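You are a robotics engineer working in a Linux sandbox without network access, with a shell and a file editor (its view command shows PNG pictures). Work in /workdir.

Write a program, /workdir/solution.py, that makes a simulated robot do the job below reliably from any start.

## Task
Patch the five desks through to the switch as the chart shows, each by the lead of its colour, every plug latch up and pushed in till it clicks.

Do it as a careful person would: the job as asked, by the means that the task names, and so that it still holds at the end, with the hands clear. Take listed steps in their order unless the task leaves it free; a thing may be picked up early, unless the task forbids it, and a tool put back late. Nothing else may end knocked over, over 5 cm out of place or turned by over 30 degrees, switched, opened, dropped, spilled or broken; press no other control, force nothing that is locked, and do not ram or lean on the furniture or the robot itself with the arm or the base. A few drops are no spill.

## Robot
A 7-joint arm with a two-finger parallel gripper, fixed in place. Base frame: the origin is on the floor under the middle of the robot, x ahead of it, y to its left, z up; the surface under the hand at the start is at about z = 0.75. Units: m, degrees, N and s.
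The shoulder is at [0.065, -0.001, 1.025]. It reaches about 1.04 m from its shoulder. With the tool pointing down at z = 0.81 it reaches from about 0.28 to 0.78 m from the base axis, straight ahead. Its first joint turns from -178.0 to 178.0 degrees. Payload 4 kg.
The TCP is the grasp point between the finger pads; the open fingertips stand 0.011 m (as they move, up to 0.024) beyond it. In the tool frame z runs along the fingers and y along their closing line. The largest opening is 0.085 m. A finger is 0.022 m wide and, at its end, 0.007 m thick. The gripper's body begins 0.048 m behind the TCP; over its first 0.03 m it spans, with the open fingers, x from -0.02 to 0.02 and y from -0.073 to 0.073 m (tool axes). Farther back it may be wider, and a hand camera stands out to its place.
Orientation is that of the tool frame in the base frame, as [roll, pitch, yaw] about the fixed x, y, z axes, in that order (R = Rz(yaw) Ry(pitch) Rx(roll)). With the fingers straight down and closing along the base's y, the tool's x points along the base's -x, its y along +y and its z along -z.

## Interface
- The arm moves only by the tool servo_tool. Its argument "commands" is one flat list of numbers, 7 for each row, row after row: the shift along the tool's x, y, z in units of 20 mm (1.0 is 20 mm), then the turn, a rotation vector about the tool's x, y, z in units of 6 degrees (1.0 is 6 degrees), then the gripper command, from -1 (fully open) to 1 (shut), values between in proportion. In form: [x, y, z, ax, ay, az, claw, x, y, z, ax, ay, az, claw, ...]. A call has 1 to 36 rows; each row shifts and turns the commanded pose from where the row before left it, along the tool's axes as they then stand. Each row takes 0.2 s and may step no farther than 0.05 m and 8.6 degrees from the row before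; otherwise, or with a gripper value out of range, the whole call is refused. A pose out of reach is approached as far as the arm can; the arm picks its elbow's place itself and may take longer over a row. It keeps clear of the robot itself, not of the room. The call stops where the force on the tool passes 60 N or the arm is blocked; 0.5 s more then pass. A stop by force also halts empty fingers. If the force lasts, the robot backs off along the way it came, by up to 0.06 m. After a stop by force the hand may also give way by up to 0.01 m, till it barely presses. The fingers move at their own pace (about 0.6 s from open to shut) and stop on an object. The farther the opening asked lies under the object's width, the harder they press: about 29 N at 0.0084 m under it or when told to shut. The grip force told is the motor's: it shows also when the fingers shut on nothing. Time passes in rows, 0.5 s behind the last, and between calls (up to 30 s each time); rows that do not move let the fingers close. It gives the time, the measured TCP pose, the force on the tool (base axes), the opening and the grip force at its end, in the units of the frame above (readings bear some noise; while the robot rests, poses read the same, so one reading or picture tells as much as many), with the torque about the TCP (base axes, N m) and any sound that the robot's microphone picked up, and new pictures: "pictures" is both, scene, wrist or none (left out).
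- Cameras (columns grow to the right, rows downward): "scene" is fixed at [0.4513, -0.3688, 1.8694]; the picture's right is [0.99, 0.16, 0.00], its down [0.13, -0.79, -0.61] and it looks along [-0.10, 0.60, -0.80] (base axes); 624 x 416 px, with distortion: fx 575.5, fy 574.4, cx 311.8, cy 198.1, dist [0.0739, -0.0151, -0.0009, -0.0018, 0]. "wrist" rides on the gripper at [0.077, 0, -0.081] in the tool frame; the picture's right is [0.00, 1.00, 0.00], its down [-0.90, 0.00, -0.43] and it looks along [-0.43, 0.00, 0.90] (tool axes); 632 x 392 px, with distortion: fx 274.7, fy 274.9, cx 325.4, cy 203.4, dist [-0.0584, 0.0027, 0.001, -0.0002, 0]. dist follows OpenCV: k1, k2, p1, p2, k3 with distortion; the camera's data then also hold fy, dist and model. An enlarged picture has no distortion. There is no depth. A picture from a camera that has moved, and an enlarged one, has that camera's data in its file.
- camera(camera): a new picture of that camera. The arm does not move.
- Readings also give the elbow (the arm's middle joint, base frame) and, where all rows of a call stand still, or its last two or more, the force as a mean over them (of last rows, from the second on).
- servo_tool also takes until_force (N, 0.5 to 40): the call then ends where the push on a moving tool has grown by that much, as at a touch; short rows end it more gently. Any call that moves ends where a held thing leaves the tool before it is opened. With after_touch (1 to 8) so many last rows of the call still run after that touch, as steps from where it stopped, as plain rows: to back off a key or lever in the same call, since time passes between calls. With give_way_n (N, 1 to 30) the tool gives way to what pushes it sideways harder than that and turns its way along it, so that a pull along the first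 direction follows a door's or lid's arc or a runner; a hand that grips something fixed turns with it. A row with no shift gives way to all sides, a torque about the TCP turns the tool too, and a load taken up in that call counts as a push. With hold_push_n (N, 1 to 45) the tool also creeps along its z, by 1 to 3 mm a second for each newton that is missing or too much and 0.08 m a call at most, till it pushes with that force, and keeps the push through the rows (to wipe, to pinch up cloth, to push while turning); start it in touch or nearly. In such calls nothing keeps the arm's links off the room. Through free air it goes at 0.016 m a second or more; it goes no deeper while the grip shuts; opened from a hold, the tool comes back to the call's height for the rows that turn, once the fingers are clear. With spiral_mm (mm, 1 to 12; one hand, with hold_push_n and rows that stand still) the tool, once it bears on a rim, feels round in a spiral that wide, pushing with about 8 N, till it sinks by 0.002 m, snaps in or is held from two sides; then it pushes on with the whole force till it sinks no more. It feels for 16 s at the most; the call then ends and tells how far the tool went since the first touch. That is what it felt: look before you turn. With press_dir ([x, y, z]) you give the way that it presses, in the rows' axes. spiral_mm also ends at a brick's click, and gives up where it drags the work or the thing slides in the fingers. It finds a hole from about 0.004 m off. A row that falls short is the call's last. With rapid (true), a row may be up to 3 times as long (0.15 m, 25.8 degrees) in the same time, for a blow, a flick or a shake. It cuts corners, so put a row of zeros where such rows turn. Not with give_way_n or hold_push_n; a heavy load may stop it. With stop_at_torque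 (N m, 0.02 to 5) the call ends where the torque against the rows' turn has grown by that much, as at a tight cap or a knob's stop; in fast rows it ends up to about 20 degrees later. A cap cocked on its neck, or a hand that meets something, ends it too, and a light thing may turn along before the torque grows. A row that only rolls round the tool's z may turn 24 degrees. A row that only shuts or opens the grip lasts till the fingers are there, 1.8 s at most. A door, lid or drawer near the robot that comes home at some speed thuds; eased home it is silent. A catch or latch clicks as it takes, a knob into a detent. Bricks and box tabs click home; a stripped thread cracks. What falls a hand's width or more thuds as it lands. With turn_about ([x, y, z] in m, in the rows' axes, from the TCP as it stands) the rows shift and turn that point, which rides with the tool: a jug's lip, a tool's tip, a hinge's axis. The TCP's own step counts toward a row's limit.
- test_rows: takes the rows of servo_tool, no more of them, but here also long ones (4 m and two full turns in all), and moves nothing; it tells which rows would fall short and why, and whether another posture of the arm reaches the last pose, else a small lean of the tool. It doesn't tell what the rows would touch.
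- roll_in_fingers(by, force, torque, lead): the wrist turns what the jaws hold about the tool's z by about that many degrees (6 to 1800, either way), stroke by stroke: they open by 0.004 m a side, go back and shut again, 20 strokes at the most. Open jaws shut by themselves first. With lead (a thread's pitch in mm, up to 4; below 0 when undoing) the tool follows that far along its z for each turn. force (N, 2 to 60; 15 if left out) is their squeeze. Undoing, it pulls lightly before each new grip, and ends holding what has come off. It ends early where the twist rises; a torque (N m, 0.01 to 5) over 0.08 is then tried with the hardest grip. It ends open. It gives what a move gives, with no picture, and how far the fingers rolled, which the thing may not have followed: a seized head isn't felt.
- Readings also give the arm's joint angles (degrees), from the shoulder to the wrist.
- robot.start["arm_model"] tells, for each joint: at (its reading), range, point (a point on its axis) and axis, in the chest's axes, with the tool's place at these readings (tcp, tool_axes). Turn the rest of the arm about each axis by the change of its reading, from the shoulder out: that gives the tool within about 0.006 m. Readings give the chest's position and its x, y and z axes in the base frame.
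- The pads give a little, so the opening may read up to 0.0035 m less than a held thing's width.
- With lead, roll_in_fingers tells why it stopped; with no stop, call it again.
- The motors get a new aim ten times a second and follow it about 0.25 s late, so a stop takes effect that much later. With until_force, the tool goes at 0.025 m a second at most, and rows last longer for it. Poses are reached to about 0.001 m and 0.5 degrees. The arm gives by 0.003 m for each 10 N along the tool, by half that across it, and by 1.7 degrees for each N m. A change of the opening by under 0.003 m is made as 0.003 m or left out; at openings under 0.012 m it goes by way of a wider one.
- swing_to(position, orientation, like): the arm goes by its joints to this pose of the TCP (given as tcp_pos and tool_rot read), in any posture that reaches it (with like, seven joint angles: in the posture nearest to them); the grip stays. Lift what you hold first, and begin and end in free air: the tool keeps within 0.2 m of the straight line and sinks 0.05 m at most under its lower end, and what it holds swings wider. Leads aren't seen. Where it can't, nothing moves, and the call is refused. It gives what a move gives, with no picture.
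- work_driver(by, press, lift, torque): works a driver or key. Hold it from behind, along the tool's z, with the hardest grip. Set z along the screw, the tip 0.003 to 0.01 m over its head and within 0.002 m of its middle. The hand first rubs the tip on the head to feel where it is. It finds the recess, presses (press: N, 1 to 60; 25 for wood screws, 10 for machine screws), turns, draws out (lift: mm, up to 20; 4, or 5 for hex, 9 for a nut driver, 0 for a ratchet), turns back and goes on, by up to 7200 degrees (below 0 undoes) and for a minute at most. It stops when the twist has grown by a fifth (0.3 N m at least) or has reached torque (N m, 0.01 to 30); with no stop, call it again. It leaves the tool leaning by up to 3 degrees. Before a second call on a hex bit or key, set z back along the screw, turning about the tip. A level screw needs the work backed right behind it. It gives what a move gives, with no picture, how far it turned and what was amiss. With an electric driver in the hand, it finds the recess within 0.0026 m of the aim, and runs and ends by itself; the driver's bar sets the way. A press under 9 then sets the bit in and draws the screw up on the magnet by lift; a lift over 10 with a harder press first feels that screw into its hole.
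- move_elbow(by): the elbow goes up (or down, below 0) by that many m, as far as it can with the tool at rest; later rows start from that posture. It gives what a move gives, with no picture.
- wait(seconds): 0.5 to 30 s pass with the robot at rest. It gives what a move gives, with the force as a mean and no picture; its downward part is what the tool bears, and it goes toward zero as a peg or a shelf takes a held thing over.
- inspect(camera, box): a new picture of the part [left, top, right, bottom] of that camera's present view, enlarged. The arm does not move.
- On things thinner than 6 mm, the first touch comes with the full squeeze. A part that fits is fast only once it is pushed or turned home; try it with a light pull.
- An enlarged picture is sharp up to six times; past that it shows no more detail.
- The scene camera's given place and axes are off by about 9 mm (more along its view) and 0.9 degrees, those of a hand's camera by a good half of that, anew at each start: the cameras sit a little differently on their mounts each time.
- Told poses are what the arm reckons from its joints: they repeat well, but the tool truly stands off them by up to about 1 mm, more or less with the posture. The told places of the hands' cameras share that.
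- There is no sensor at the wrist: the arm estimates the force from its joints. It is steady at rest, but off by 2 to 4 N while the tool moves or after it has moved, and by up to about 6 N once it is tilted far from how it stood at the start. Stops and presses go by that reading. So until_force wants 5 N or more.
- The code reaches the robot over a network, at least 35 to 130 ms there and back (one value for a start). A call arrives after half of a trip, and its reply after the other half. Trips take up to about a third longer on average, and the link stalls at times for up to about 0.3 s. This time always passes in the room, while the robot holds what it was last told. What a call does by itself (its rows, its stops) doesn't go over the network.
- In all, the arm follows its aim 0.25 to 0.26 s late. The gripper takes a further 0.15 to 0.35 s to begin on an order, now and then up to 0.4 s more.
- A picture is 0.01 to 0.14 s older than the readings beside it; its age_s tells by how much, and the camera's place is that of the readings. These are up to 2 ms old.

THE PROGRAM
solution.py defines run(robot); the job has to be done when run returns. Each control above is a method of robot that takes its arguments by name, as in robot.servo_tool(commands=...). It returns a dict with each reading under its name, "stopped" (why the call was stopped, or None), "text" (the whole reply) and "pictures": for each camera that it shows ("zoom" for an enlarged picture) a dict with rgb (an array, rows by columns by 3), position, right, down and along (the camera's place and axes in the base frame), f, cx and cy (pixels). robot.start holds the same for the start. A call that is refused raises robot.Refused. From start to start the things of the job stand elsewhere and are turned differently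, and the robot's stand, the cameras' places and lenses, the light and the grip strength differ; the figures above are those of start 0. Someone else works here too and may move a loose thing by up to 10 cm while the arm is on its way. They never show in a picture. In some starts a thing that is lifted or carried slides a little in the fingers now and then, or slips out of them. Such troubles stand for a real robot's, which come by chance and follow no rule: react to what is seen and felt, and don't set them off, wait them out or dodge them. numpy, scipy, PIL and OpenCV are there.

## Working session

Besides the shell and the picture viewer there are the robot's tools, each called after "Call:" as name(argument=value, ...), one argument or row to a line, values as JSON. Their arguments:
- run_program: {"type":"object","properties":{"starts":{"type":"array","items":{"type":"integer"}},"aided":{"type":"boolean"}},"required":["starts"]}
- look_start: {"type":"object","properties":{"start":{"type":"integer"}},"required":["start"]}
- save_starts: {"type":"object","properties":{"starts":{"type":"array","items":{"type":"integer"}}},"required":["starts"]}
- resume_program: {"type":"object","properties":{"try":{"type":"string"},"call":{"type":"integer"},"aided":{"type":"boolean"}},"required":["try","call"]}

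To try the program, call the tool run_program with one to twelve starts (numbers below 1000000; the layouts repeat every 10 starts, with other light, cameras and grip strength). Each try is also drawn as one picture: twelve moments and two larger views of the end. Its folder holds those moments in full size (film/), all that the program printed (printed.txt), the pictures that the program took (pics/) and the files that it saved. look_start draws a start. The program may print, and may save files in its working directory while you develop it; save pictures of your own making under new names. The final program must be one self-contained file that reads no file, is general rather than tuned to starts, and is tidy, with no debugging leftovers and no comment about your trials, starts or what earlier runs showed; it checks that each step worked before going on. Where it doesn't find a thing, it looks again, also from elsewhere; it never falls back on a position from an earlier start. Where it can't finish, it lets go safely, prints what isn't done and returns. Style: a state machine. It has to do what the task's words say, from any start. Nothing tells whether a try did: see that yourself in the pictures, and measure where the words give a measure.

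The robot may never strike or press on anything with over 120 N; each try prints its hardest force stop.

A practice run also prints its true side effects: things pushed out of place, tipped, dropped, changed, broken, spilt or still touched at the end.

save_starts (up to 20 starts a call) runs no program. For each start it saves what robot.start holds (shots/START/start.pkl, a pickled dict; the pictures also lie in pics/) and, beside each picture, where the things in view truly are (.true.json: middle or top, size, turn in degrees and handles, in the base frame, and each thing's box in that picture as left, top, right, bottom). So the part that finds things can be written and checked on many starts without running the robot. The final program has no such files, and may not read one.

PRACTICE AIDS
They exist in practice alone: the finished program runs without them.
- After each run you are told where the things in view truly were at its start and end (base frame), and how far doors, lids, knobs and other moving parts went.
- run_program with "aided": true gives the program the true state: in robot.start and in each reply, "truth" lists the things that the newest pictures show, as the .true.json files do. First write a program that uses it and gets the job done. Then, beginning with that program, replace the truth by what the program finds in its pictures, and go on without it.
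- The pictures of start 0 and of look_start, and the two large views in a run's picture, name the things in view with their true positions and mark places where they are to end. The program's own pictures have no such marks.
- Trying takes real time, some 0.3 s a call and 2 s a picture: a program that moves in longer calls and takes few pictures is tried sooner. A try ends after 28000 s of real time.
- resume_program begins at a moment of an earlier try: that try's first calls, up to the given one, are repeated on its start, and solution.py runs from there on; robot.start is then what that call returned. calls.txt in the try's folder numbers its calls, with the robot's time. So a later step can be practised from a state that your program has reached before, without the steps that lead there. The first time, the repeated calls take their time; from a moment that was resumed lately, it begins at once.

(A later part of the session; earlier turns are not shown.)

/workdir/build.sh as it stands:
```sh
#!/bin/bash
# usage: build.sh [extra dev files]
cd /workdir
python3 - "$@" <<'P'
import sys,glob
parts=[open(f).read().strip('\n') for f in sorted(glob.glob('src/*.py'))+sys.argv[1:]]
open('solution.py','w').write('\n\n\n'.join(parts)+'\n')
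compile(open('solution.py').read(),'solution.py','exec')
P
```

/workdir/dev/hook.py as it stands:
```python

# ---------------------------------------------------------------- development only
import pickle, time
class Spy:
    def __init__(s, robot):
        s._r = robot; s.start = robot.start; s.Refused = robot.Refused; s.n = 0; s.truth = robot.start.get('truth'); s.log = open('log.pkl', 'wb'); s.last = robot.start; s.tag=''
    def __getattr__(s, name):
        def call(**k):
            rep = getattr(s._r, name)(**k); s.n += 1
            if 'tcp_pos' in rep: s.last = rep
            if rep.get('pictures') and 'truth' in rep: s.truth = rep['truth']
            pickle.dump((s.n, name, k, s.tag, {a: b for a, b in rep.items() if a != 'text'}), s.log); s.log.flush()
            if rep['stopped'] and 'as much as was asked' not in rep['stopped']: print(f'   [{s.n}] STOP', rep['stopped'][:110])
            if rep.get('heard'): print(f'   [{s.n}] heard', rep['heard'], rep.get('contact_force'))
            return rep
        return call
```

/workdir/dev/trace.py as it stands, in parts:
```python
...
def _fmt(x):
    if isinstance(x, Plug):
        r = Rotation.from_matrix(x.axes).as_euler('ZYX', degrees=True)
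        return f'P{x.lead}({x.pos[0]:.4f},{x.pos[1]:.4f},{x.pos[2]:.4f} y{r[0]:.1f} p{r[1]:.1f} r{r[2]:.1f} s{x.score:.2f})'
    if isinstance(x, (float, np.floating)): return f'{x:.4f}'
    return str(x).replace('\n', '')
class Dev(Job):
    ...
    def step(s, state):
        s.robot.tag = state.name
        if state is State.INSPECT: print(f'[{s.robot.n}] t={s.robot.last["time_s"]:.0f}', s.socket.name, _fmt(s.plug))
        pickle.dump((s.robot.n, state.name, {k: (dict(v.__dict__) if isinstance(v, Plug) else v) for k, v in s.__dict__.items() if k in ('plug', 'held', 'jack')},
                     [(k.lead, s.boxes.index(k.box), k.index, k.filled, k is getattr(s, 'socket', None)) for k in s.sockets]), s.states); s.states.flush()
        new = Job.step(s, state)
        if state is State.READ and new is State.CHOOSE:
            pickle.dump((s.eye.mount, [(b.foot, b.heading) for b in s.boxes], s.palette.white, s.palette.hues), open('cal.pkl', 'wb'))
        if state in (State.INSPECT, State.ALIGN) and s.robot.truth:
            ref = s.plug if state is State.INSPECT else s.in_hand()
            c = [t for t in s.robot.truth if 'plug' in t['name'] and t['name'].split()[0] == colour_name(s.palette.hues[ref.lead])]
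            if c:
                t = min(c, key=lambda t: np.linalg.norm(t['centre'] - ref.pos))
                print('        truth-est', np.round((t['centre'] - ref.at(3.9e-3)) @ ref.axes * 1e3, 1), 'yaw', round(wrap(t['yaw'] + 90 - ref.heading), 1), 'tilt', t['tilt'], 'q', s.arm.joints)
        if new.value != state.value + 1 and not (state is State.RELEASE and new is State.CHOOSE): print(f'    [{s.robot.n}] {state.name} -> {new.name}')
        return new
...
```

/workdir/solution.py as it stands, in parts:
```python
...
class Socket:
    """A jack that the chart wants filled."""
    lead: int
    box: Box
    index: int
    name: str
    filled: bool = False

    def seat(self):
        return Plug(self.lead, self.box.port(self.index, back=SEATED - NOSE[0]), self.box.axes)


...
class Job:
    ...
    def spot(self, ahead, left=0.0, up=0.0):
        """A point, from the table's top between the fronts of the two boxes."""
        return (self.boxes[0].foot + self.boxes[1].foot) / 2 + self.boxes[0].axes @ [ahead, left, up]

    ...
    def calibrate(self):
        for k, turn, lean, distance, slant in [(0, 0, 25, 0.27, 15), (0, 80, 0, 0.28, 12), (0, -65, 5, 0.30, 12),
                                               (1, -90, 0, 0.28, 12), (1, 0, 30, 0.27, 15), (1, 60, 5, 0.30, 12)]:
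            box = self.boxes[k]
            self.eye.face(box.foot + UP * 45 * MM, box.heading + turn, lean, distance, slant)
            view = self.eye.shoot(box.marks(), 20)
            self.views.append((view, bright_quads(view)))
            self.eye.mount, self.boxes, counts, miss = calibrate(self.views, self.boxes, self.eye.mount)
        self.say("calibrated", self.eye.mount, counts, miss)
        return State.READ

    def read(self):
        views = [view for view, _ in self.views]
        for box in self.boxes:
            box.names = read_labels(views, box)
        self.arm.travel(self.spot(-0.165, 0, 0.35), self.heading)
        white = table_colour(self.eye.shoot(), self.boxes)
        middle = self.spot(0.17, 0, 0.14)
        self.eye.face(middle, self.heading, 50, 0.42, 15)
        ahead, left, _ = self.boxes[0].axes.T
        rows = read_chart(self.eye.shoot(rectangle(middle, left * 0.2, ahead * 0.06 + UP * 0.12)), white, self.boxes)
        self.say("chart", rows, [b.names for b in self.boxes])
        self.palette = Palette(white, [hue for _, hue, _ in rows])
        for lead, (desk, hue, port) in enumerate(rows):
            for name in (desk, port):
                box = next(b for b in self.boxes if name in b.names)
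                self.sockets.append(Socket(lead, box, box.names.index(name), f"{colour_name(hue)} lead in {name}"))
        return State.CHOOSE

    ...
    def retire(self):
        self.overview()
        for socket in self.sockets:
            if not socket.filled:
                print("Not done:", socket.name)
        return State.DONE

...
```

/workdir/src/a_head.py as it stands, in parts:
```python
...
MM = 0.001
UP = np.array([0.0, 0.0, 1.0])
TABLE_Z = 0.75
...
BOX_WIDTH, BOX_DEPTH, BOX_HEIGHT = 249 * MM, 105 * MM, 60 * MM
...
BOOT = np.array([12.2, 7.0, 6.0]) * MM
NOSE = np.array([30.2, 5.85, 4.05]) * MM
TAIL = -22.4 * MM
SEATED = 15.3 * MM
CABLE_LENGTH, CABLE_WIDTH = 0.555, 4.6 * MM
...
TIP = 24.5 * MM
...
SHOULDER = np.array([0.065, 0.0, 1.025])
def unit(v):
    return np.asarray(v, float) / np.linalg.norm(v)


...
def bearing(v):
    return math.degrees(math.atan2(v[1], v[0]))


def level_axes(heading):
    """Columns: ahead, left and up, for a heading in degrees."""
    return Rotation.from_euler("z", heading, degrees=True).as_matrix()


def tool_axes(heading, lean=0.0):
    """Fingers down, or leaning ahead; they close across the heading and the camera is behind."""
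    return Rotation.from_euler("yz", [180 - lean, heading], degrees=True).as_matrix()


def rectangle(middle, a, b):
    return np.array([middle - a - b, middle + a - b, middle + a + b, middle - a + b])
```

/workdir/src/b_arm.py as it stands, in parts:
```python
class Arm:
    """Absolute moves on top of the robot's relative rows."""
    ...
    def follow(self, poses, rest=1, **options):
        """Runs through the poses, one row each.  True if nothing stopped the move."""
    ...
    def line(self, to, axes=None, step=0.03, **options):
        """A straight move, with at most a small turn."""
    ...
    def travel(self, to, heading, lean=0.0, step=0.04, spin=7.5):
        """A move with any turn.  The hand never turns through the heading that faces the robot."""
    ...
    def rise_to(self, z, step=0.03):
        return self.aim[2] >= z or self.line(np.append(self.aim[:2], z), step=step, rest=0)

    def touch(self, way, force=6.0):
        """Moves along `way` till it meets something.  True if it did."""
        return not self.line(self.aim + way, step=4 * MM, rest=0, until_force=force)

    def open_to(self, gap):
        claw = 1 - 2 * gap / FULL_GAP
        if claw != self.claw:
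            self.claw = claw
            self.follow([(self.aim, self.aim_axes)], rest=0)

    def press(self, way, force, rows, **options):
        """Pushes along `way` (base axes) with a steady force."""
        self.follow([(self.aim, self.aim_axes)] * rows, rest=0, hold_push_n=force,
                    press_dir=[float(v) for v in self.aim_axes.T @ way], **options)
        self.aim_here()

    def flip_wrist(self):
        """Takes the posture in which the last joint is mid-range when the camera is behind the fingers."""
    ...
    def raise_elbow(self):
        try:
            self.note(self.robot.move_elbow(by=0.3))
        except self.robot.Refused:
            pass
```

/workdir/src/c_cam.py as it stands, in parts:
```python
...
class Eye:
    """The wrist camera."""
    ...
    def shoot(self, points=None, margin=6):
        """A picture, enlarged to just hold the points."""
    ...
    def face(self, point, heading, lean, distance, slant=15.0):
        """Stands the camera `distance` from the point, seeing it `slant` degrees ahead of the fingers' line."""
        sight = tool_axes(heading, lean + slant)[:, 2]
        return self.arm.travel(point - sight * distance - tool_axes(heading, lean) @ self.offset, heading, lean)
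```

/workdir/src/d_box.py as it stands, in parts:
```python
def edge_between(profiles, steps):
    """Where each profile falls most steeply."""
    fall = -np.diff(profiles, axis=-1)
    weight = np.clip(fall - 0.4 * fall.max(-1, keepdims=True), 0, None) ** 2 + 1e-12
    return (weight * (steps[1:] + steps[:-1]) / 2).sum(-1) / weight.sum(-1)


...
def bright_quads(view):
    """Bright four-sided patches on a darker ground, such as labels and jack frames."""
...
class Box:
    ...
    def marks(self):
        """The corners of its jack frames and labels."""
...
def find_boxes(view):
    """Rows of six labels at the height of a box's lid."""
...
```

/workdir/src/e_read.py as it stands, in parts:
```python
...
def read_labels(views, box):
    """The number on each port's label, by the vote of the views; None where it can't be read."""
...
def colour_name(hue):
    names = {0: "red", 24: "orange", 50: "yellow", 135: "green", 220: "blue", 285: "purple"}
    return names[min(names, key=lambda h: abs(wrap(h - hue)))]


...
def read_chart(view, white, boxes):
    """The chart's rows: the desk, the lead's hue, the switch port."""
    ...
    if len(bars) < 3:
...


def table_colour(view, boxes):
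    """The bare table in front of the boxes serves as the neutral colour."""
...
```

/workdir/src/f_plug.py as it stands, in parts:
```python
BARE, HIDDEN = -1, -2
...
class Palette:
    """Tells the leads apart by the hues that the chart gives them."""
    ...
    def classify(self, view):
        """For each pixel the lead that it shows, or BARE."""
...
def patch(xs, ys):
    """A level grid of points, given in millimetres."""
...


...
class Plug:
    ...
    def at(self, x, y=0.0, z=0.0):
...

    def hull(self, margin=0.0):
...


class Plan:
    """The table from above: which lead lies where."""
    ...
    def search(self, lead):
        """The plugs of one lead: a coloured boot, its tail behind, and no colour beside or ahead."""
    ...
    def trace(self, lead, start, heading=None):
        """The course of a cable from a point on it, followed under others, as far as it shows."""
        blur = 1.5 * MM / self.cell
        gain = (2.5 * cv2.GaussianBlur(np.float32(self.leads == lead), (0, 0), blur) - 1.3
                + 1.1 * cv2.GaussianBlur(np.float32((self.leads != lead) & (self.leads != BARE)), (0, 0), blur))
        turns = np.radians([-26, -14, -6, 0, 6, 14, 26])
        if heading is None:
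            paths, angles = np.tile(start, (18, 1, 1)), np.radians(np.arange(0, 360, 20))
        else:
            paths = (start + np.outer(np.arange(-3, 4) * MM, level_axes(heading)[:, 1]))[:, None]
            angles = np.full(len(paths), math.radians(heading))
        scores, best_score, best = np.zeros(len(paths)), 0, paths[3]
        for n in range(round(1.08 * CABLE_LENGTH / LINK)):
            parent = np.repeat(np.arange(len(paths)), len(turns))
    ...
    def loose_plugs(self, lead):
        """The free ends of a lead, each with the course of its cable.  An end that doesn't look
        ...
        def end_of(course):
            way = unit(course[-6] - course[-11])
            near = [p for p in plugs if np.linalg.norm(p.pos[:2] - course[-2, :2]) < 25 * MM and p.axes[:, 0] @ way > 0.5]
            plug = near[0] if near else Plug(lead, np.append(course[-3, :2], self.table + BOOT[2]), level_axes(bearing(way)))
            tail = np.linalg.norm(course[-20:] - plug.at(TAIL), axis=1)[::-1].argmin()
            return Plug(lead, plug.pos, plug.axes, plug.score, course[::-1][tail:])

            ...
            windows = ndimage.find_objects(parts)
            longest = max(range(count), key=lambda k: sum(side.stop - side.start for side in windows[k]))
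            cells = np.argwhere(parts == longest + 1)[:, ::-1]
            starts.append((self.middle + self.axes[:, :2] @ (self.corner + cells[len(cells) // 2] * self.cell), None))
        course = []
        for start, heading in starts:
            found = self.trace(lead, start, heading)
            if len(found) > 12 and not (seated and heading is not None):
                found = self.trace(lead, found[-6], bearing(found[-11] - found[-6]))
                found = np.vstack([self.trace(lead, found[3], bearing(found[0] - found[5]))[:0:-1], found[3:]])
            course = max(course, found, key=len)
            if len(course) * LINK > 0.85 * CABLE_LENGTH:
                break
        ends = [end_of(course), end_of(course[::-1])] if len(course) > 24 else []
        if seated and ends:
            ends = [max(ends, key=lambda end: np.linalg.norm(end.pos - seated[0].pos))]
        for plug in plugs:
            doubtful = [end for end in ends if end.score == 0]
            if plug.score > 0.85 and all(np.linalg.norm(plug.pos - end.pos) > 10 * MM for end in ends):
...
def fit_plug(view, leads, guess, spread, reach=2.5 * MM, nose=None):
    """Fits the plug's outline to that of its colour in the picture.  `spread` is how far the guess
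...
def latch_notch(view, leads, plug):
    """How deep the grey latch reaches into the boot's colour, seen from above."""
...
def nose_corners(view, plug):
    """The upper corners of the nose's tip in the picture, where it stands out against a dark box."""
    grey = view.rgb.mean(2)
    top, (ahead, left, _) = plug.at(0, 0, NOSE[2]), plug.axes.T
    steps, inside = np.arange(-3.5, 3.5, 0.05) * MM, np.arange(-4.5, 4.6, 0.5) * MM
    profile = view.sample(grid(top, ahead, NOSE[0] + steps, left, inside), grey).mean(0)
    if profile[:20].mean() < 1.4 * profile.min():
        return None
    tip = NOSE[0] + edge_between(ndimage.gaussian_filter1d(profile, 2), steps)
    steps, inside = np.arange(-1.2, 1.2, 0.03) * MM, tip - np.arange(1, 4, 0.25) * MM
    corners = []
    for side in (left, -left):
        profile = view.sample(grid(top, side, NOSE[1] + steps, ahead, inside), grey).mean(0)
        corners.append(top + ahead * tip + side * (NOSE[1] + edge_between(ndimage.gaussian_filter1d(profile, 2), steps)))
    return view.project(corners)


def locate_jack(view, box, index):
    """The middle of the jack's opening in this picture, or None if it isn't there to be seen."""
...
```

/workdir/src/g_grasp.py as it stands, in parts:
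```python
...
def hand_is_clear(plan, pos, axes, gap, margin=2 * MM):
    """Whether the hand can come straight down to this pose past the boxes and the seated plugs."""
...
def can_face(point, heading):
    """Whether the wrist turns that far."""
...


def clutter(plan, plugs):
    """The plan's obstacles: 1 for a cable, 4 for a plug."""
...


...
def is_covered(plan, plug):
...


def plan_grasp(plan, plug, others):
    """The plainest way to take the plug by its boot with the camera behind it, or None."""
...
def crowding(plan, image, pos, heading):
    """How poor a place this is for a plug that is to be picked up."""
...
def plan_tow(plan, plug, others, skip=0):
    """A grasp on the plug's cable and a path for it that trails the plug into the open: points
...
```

View /workdir/tmp/a.png

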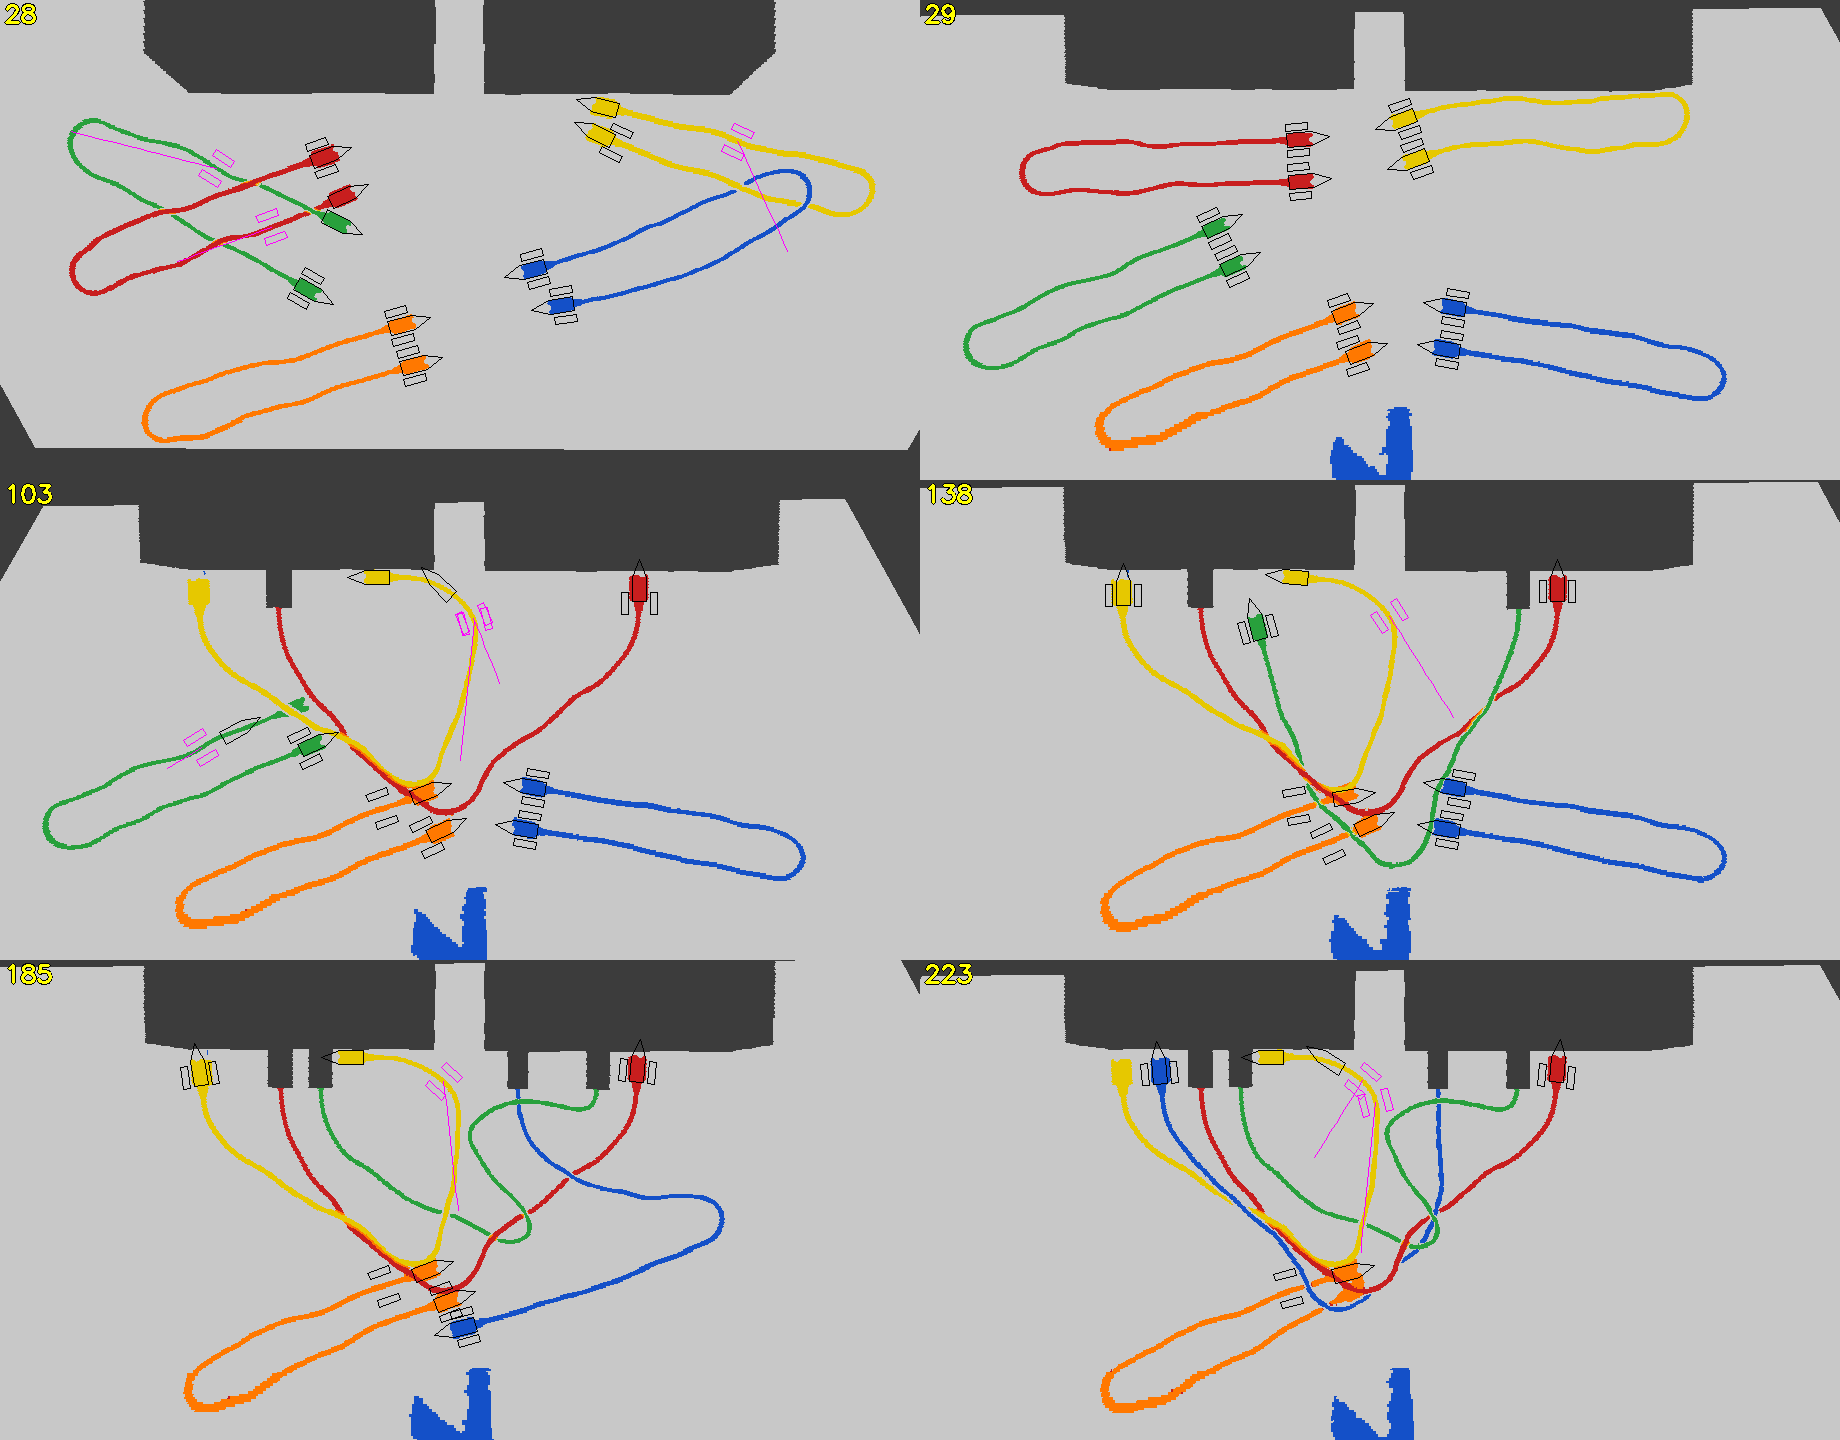

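```bash
cd /workdir && python3 - <<'E'
s=open('src/f_plug.py').read()
s=s.replace('''                found = self.trace(lead, found[-6], bearing(found[-11] - found[-6]))
                found = np.vstack([self.trace(lead, found[3], bearing(found[0] - found[5]))[:0:-1], found[3:]])
''','''                found = np.vstack([found[:-8:-1], self.trace(lead, found[-8], bearing(found[-11] - found[-7]))])
''')
s=s.replace('''        gain = (2.5 * cv2.GaussianBlur(np.float32(self.leads == lead), (0, 0), blur) - 1.3
                + 1.1 * cv2.GaussianBlur(np.float32((self.leads != lead) & (self.leads != BARE)), (0, 0), blur))
''','''        own, filled = (cv2.GaussianBlur(np.float32(mask), (0, 0), blur) for mask in (self.leads == lead, self.leads != BARE))
        gain = 1.3 * np.clip(2 * own - 0.6, 0, 1) + 1.1 * filled - 1.3
''')
s=s.replace('''            near = [p for p in plugs if np.linalg.norm(p.pos[:2] - course[-2, :2]) < 25 * MM and p.axes[:, 0] @ way > 0.5]
''','''            near = [p for p in plugs if np.linalg.norm(p.pos[:2] - course[-2, :2]) < 25 * MM and p.axes[:, 0] @ way > 0.5
                    and np.linalg.norm(course[-20:] - p.at(TAIL), axis=1).min() < 6 * MM]
''')
open('src/f_plug.py','w').write(s)
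E
cat > src/h_job.py <<'E'
class State(Enum):
    SURVEY = auto()
    CALIBRATE = auto()
    READ = auto()
    CHOOSE = auto()
    INSPECT = auto()
    GRIP = auto()
    CARRY = auto()
    ALIGN = auto()
    ENTER = auto()
    PUSH = auto()
    RELEASE = auto()
    TOW = auto()
    REGRIP = auto()
    SET_DOWN = auto()
    CHECK = auto()
    RETIRE = auto()
    DONE = auto()


@dataclass(eq=False)
class Socket:
    """A jack that the chart wants filled."""
    lead: int
    box: Box
    index: int
    name: str
    filled: bool = False

    def seat(self, depth=SEATED):
        return Plug(self.lead, self.box.port(self.index, back=depth - NOSE[0]), self.box.axes)


HOVER, STANDOFF, OPEN = 100 * MM, 19 * MM, 22 * MM
MAX_ROUNDS = 30


class Job:
    def __init__(self, robot):
        self.robot = robot
        self.arm = Arm(robot)
        self.eye = Eye(robot, self.arm)
        self.boxes, self.views, self.sockets = [], [], []
        self.rounds = 0
        self.rank, self.setbacks, self.wedged = {}, Counter(), set()

    def run(self):
        state = State.SURVEY
        while state is not State.DONE:
            state = self.step(state)

    def step(self, state):
        return getattr(self, state.name.lower())()

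    @property
    def table(self):
        return self.boxes[0].foot[2]

    @property
    def heading(self):
        return self.boxes[0].heading

    def spot(self, ahead, left=0.0, up=0.0):
        """A point, from the table's top between the fronts of the two boxes."""
        return (self.boxes[0].foot + self.boxes[1].foot) / 2 + self.boxes[0].axes @ [ahead, left, up]

    def above(self, point, height=HOVER):
        return np.append(point[:2], self.table + height)

    def seated(self):
        return [socket.seat() for socket in self.sockets if socket.filled]

    def survey(self):
        self.arm.open_to(OPEN)
        self.arm.flip_wrist()
        start = bearing(self.arm.pos - SHOULDER)
        for azimuth in sorted(range(-45, 106, 30), key=lambda a: abs(a - start)):
            self.eye.face(SHOULDER * [1, 1, 0] + level_axes(azimuth) @ [0.6, 0, TABLE_Z + BOX_HEIGHT], azimuth, 15, 0.38)
            for box in find_boxes(self.eye.shoot()):
                if all(np.linalg.norm(box.foot - other.foot) > 0.1 for other in self.boxes):
                    self.boxes.append(box)
            if len(self.boxes) == 2:
                self.boxes.sort(key=lambda box: -bearing(box.foot))
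                return State.CALIBRATE
        return State.RETIRE

    def calibrate(self):
        for k, turn, lean, distance, slant in [(0, 0, 25, 0.27, 15), (0, 80, 0, 0.28, 12), (0, -65, 5, 0.30, 12),
                                               (1, -90, 0, 0.28, 12), (1, 0, 30, 0.27, 15), (1, 60, 5, 0.30, 12)]:
            box = self.boxes[k]
            self.eye.face(box.foot + UP * 45 * MM, box.heading + turn, lean, distance, slant)
            view = self.eye.shoot(box.marks(), 20)
            self.views.append((view, bright_quads(view)))
            self.eye.mount, self.boxes, counts, miss = calibrate(self.views, self.boxes, self.eye.mount)
        self.say("calibrated", self.eye.mount, counts, miss)
        return State.READ

    def read(self):
        views = [view for view, _ in self.views]
        for box in self.boxes:
            box.names = read_labels(views, box)
        self.arm.travel(self.spot(-0.165, 0, 0.35), self.heading)
        white = table_colour(self.eye.shoot(), self.boxes)
        middle = self.spot(0.17, 0, 0.14)
        self.eye.face(middle, self.heading, 50, 0.42, 15)
        ahead, left, _ = self.boxes[0].axes.T
        rows = read_chart(self.eye.shoot(rectangle(middle, left * 0.2, ahead * 0.06 + UP * 0.12)), white, self.boxes)
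        self.say("chart", [(a, round(b), c) for a, b, c in rows])
        self.palette = Palette(white, [hue for _, hue, _ in rows])
        for lead, (desk, hue, port) in enumerate(rows):
            for name in (desk, port):
                box = next(b for b in self.boxes if name in b.names)
                self.sockets.append(Socket(lead, box, box.names.index(name), f"{colour_name(hue)} lead in {name}"))
        return State.CHOOSE

    def overview(self):
        self.arm.rise_to(self.table + 0.13)
        self.arm.travel(self.spot(-0.165, 0, 0.35), self.heading)
        if abs(self.arm.joints[2]) > 70:
            self.arm.raise_elbow()
        ahead, left, _ = self.boxes[0].axes.T
        views = [self.eye.shoot(rectangle(self.spot(-0.15, side * 0.12), left * 0.14, ahead * 0.16)) for side in (1, -1)]
        views.append(self.eye.shoot())
        return Plan(views, self.palette, self.boxes, self.seated(), self.spot(-0.15), self.boxes[0].axes, (0.24, 0.5), MM)

    def choose(self):
        """Lead by lead, those nearest the boxes first, as seated plugs would roof them over."""
        self.rounds += 1
        empty = [socket for socket in self.sockets if not socket.filled]
        if not empty or self.rounds > MAX_ROUNDS:
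            return State.CHECK
        self.plan = self.overview()
        loose = [plug for lead in {socket.lead for socket in empty} for plug in self.plan.loose_plugs(lead)]
        if not loose:
            return State.CHOOSE
        for plug in loose:
            room = min(box.distance(plug.pos) for box in self.boxes)
            self.rank[plug.lead] = min(room, self.rank.get(plug.lead, math.inf))
        lead = min({plug.lead for plug in loose},
                   key=lambda k: (self.setbacks[k] // 4, -sum(p.lead == k for p in self.plan.seated), self.rank[k]))
        plugs = [plug for plug in loose if plug.lead == lead]
        sockets = sorted((socket for socket in empty if socket.lead == lead), key=lambda s: -bearing(s.box.foot))
        # The left plug of a pair goes to the left box, so that the lead isn't crossed; the jack
        # that is nearer to the cable comes first, as that leaves the other plug where it lies.
        across = sum(plug.axes[:, 1] for plug in plugs)
        pairs = zip(sorted(plugs, key=lambda p: -p.pos @ across), sockets) if len(plugs) == 2 else product(plugs, sockets)
        self.plug, self.socket = min(pairs, key=lambda pair: np.linalg.norm(pair[0].cable.mean(0) - pair[1].seat().pos))
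        self.others = [plug for plug in loose if plug is not self.plug]
        for plug, socket in product(plugs, sockets):
            if np.linalg.norm((plug.pos - socket.seat().pos)[:2]) < 16 * MM and plug.axes[:, 0] @ socket.box.axes[:, 0] > 0.95:
                self.plug, self.socket = plug, socket
                return State.REGRIP
        if self.plug.score == 0 or lead in self.wedged or not can_face(self.plug.pos, self.plug.heading):
            return State.TOW
        return State.INSPECT

    def setback(self, state, wedged=False):
        self.setbacks[self.plug.lead] += 1
        if wedged:
            self.wedged.add(self.plug.lead)
        return state

    def inspect(self):
        """A close look from straight above, and the choice of a grasp."""
        plug = self.plug
        self.arm.travel(self.above(plug.at(45 * MM), HOVER + 15 * MM), plug.heading)
        view = self.eye.shoot(rectangle(plug.at(-15 * MM), plug.axes[:, 0] * 50 * MM, plug.axes[:, 1] * 50 * MM))
        near = Plan([view], self.palette, self.boxes, self.seated(), plug.pos, plug.axes, (80 * MM, 60 * MM), 0.5 * MM)
        found = [p for p in near.search(plug.lead) if np.linalg.norm(p.pos - plug.pos) < 9 * MM and p.axes[:, 0] @ plug.axes[:, 0] > 0.9]
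        if not found:
            return self.setback(State.CHOOSE, wedged=plug.score < 0.85)
        leads = self.palette.classify(view)
        self.plug = fit_plug(view, leads, found[0], np.array([3 * MM, 3 * MM, 1 * MM, 0.02, 0.03, 0.1]))
        self.plug.cable = plug.cable
        self.grasp = plan_grasp(near, self.plug, self.others)
        self.covered = is_covered(near, self.plug)
        self.say("near", self.plug, "notch", latch_notch(view, leads, self.plug), "covered", self.covered, self.grasp)
        return State.GRIP if self.grasp and self.plug.score > 0.3 else State.TOW

    def come_down(self, grasp):
        """Lowers the open fingers till they touch.  Returns how far that is above the table."""
        arm = self.arm
        arm.open_to(grasp.gap)
        if arm.line(self.above(grasp.landing), grasp.axes, rest=0) and arm.line(grasp.landing + UP * 40 * MM, step=20 * MM):
            if not arm.touch(-UP * 45 * MM, 7):
                return math.inf
        return arm.pos[2] - grasp.pos[2]

    def grip(self):
        arm, plug, grasp = self.arm, self.plug, self.grasp
        height = self.come_down(grasp)
        self.say("touched", height, arm.pos - grasp.landing)
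        if height > 6.5 * MM:
            return self.setback(State.CHOOSE, wedged=True)
        arm.line(grasp.pos + UP * (height + 0.8 * MM), step=6 * MM, until_force=10)
        arm.open_to(0)
        if arm.gap > 2 * BOOT[1] + 2 * MM and height < 3 * MM:
            arm.open_to(grasp.gap)
            arm.line(arm.aim + UP * 4.7 * MM)
            arm.open_to(0)
        self.say("shut", arm.gap, arm.pos - grasp.pos)
        if abs(arm.gap - 2 * BOOT[1]) > 1.2 * MM:
            arm.open_to(grasp.gap)
            return self.setback(State.CHOOSE, wedged=arm.gap > 5 * MM)
        roll = abs(arm.axes[2, 1])
        local = arm.axes.T @ (self.above(plug.pos, BOOT[2] + roll * 5 * MM) - arm.pos)
        self.held = local * [1, 0, 1], tool_axes(0).T
        if self.covered or grasp.run_up:
            back = arm.aim - plug.axes[:, 0] * 45 * MM + UP * 6 * MM
            if hand_is_clear(self.plan, back, arm.aim_axes, arm.gap):
                arm.line(back, step=10 * MM, rest=0)
        return State.CARRY

    def in_hand(self):
        return Plug(self.plug.lead, self.arm.pos + self.arm.axes @ self.held[0], self.arm.axes @ self.held[1])

    def holds_plug(self):
        return abs(self.arm.gap - 2 * BOOT[1]) < 3 * MM

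    def pose_at(self, depth):
        """The tool's pose that has the held plug square to the jack, its tip that deep in it."""
        box = self.socket.box
        axes = box.axes @ self.held[1].T
        return self.jack + box.axes[:, 0] * (depth - NOSE[0]) - axes @ self.held[0], axes

    def carry(self):
        arm, box = self.arm, self.socket.box
        self.jack = box.port(self.socket.index)
        pos, axes = self.pose_at(-STANDOFF)
        if (arm.rise_to(self.table + HOVER, step=0.015) and arm.travel(self.above(pos), box.heading, step=0.02, spin=6)
                and arm.line(pos, axes, step=0.015, rest=2)):
            self.misses = 0
            return State.ALIGN
        return self.setback(State.SET_DOWN)

    def align(self):
        """Measures the plug in the fingers and the jack in one picture."""
        arm, box = self.arm, self.socket.box
        guess = self.in_hand()
        frame = rectangle(self.jack, box.axes[:, 1] * 13 * MM, UP * 15 * MM)
        view = self.eye.shoot(np.vstack([guess.hull(4 * MM), frame]))
        leads = self.palette.classify(view)
        plug = fit_plug(view, leads, guess, np.array([6 * MM, 1 * MM, 3 * MM, 0.01, 0.2, 0.01]), reach=6 * MM)
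        nose = nose_corners(view, plug)
        plug = fit_plug(view, leads, plug, np.array([2 * MM, 1 * MM, 1 * MM, 0.005, 0.08, 0.005]), nose=nose)
        jack = locate_jack(view, box, self.socket.index)
        self.say("align", plug, (plug.pos - guess.pos) @ guess.axes / MM, nose is not None, jack is not None and (jack - self.jack) @ box.axes / MM, latch_notch(view, leads, plug))
        if plug.score < 0.25 or not self.holds_plug():
            return self.setback(State.SET_DOWN)
        pitch = Rotation.from_matrix(tool_axes(0) @ arm.axes.T @ plug.axes).as_rotvec()[1]
        self.held = arm.axes.T @ (plug.pos - arm.pos), tool_axes(0).T @ Rotation.from_rotvec([0, pitch, 0]).as_matrix()
        self.sight = arm.axes.T @ unit(plug.at(NOSE[0]) - view.pos)
        if jack is not None:
            self.jack = jack
        if abs(pitch) > 0.3 or not hand_is_clear(self.plan, *self.pose_at(SEATED - 6 * MM), arm.gap, 0):
            return self.setback(State.SET_DOWN)
        return State.ENTER

    def depth(self):
        return (self.in_hand().at(NOSE[0]) - self.jack) @ self.socket.box.axes[:, 0]

    def enter(self):
        """Brings the nose into the jack's mouth."""
        arm, ahead = self.arm, self.socket.box.axes[:, 0]
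        arm.heard = ""
        arm.line(*self.pose_at(-5 * MM), step=6 * MM)
        arm.touch(ahead * (SEATED + 6 * MM))
        self.say("met", self.depth())
        if not self.holds_plug():
            return self.setback(State.SET_DOWN)
        if self.depth() > 3 * MM:
            return State.PUSH
        self.misses += 1
        if self.misses > 1:
            arm.press(ahead, 15, 10, spiral_mm=4)
            self.say("spiral", self.depth())
            if self.depth() > 3 * MM:
                return State.PUSH
        else:
            # The picture gave the nose's line of sight; the touch tells how far along it the nose is.
            self.held = self.held[0] - self.sight * self.depth() / (arm.axes @ self.sight @ ahead), self.held[1]
            if abs(self.depth()) < 10 * MM:
                arm.line(arm.aim - ahead * 5 * MM, rest=0)
                return State.ENTER
        arm.line(*self.pose_at(-STANDOFF), step=8 * MM, rest=2)
        return State.ALIGN if self.misses < 4 else self.setback(State.SET_DOWN)

    def push(self):
        arm, ahead = self.arm, self.socket.box.axes[:, 0]
        for force in (17, 24, 30):
            if "snap" not in arm.heard:
                arm.press(ahead, force, 9)
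                self.say("pressed", force, self.depth(), arm.force @ self.socket.box.axes)
        return State.RELEASE

    def look_at_seat(self, socket):
        """The plug in that jack, if one of the right colour is there."""
        seat = socket.seat(SEATED - 2 * MM)
        view = self.eye.shoot(seat.hull(12 * MM))
        plug = fit_plug(view, self.palette.classify(view), seat, np.array([6 * MM, 1.5 * MM, 0.3 * MM, 0.02, 0.03, 0.05]), reach=5 * MM)
        self.say("seat", plug, (plug.pos - socket.seat().pos) @ seat.axes / MM)
        return plug if plug.score > 0.3 else None

    def release(self):
        arm, socket = self.arm, self.socket
        clicked = "snap" in arm.heard
        arm.open_to(OPEN)
        arm.line(arm.aim - socket.box.axes[:, 0] * 3 * MM + UP * 5 * MM, rest=0)
        arm.line(self.above(arm.aim, HOVER + 15 * MM), tool_axes(socket.box.heading), rest=0)
        arm.line(self.above(socket.seat().at(45 * MM), HOVER + 15 * MM), rest=2)
        plug = self.look_at_seat(socket)
        socket.filled = clicked and (plug is None or (plug.pos - socket.seat().pos) @ socket.box.axes[:, 0] > -3 * MM)
        return State.CHOOSE if socket.filled else self.setback(State.CHOOSE)

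    def regrip(self):
        """Takes hold of a plug that sits in its jack without having clicked."""
        arm, socket = self.arm, self.socket
        arm.travel(self.above(socket.seat().at(45 * MM), HOVER + 15 * MM), socket.box.heading)
        plug = self.look_at_seat(socket)
        if plug is None:
            return State.INSPECT
        pos = plug.at(-4 * MM) + UP * (TIP - BOOT[2] + 1 * MM)
        arm.open_to(OPEN)
        arm.line(self.above(pos), rest=0)
        if arm.line(pos, step=10 * MM, until_force=8):
            arm.open_to(0)
        if not self.holds_plug():
            arm.open_to(OPEN)
            return self.setback(State.TOW)
        self.held = arm.axes.T @ (plug.pos - arm.pos), tool_axes(0).T
        self.jack, arm.heard = socket.box.port(socket.index), ""
        return State.PUSH

    def tow(self):
        """Draws a plug that the fingers can't get at into the open by its cable."""
        arm = self.arm
        self.wedged.discard(self.plug.lead)
        tow = plan_tow(self.plan, self.plug, self.others, skip=self.setbacks[self.plug.lead] // 3)
        self.say("tow", tow and (tow[0], len(tow[1]), tow[1][-1]))
        if tow is None:
            self.setbacks[self.plug.lead] += 3
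            return self.setback(State.CHOOSE)
        grasp, path = tow
        arm.rise_to(self.table + HOVER)
        arm.travel(self.above(grasp.pos), grasp.heading)
        height = self.come_down(grasp)
        self.say("touched", height)
        if height < 5 * MM:
            arm.line(arm.aim + UP * 0.6 * MM, rest=0)
            arm.open_to(0)
            self.say("shut", arm.gap)
            if abs(arm.gap - CABLE_WIDTH) < 2 * MM:
                lift = UP * 18 * MM
                arm.line(arm.aim + lift, step=10 * MM, rest=0)
                arm.follow([(pos + lift, tool_axes(heading)) for pos, heading in path], until_force=9)
                arm.touch(-1.3 * lift)
            arm.open_to(grasp.gap)
        return self.setback(State.CHOOSE)

    def set_down(self):
        """Lays the held plug on a free bit of table."""
        arm = self.arm
        if arm.gap > 3 * MM:
            image = np.where(self.plan.leads == self.plug.lead, 0, clutter(self.plan, self.others))
            here = self.above(arm.aim, BOOT[2])
            places = [here + shift for shift in patch(range(-140, 1, 14), range(-98, 99, 14)) @ self.boxes[0].axes.T]
            pos, heading = min(product(places, arm.heading + np.array([0, -30, 30])),
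                               key=lambda p: crowding(self.plan, image, *p) + np.linalg.norm(p[0] - here) / 0.12)
            arm.rise_to(self.table + HOVER - 20 * MM)
            arm.travel(self.above(pos, HOVER - 20 * MM), heading, step=0.02, spin=6)
            arm.touch(-UP * (HOVER - 15 * MM - TIP))
        arm.open_to(OPEN)
        return State.CHOOSE

    def check(self):
        return State.RETIRE

    def retire(self):
        self.overview()
        for socket in self.sockets:
            if not socket.filled:
                print("Not done:", socket.name)
        return State.DONE

    def say(self, *what):
        pass


def run(robot):
    Job(robot).run()
E
python3 - <<'E'
s=open('/workdir/src/f_plug.py').read()
s=s.replace('''    if profile[:20].mean() < 1.4 * profile.min():
        return None
    tip = NOSE[0] + edge_between(ndimage.gaussian_filter1d(profile, 2), steps)
''','''    if profile[:20].mean() < 1.4 * profile.min():
        return None
    tip = NOSE[0] + edge_between(ndimage.gaussian_filter1d(profile, 2), steps)
''')
open('/workdir/src/f_plug.py','w').write(s)
s=open('/workdir/dev/trace.py').read()
s=s.replace("    if isinstance(x, (float","    if isinstance(x, Grasp): return f'G(gap{x.gap*1e3:.0f} roll{np.degrees(np.arcsin(x.axes[2,1])):.0f} run{x.run_up*1e3:.0f})'\n    if isinstance(x, tuple): return ' '.join(_fmt(y) for y in x)\n    if isinstance(x, np.ndarray): return str(np.round(x, 1 if np.abs(x).max() > 0.9 else 4))\n    if isinstance(x, (float")
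s=s.replace("        if state is State.INSPECT: print(f'[{s.robot.n}] t={s.robot.last[\"time_s\"]:.0f}', s.socket.name, _fmt(s.plug))\n","")
s=s.replace("        if state is State.READ and","        if state is State.CHOOSE and new not in (State.CHECK, State.CHOOSE): print(f'[{s.robot.n}] t={s.robot.last[\"time_s\"]:.0f}', new.name, s.socket.name, _fmt(s.plug))\n        if state is State.READ and")
s=s.replace("and not (state is State.RELEASE and new is State.CHOOSE)","and state is not State.CHOOSE and not (state is State.RELEASE and s.socket.filled)")
open('/workdir/dev/trace.py','w').write(s)
E
python3 dev/tr.py 010_start2:28 008_start0:29,103,138,185,223; ./build.sh dev/hook.py dev/trace.py
```

```text
1.0 0:0.88 len584 g19 r0 u6 | 0:0.85 len580 TOW True 0.9s | 1:0.93 len584 g22 r0 u0 | 1:0.91 len584 g22 r0 u0 | 2:0.89 len584 TOW True 1.0s | 2:0.86 len580 g22 r-0 u0 | 3:0.92 len584 g22 r0 u0 | 3:0.90 len576 TOW True 1.2s | 4:0.93 len572 g22 r0 u0 | 4:0.93 len572 g22 r0 u0
1.1 0:0.94 len584 g22 r0 u0 | 0:0.93 len588 g22 r-20 u0 | 1:0.94 len576 g22 r0 u0 | 1:0.93 len572 g22 r0 u0 | 2:0.92 len580 g19 r0 u0 | 2:0.92 len580 g22 r0 u0 | 3:0.91 len576 g22 r0 u0 | 3:0.90 len580 g22 r0 u0 | 4:0.93 len564 g22 r-0 u0 | 4:0.88 len560 g22 r-0 u0
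1.0 0:0.96 len604 TOW True 0.7s | 0:0.79 len596 g22 r0 u0 | 1:0.93 len576 g22 r0 u0 | 1:0.92 len576 g22 r0 u0 | 2:0.00 len572 TOW True 0.3s | 3:0.92 len576 g22 r0 u0 | 3:0.69 len580 g22 r0 u30 | 4:0.87 len564 g22 r0 u12 | 4:0.81 len564 g22 r-0 u42
0.9 0:0.96 len604 TOW True 0.7s | 0:0.79 len596 g22 r0 u0 | 1:0.94 len576 g22 r0 u6 | 1:0.91 len572 g22 r0 u0 | 2:0.00 len572 TOW True 0.5s | 3:0.00 len572 TOW True 0.5s | 4:0.84 len564 g22 r0 u42 | 4:0.69 len564 g22 r0 u48
0.7 0:0.96 len604 TOW True 0.4s | 0:0.79 len592 g22 r0 u0 | 1:0.00 len552 TOW True 0.3s | 2:0.00 len572 TOW True 0.4s | 4:0.92 len564 g22 r-0 u0 | 4:0.88 len564 g22 r-0 u42
0.7 0:0.96 len600 TOW True 0.4s | 0:0.79 len596 g22 r0 u0 | 1:0.00 len568 TOW True 0.4s | 2:0.00 len572 TOW True 0.4s | 4:0.80 len604 TOW True 0.4s | 4:0.00 len588 TOW True 0.1s
```

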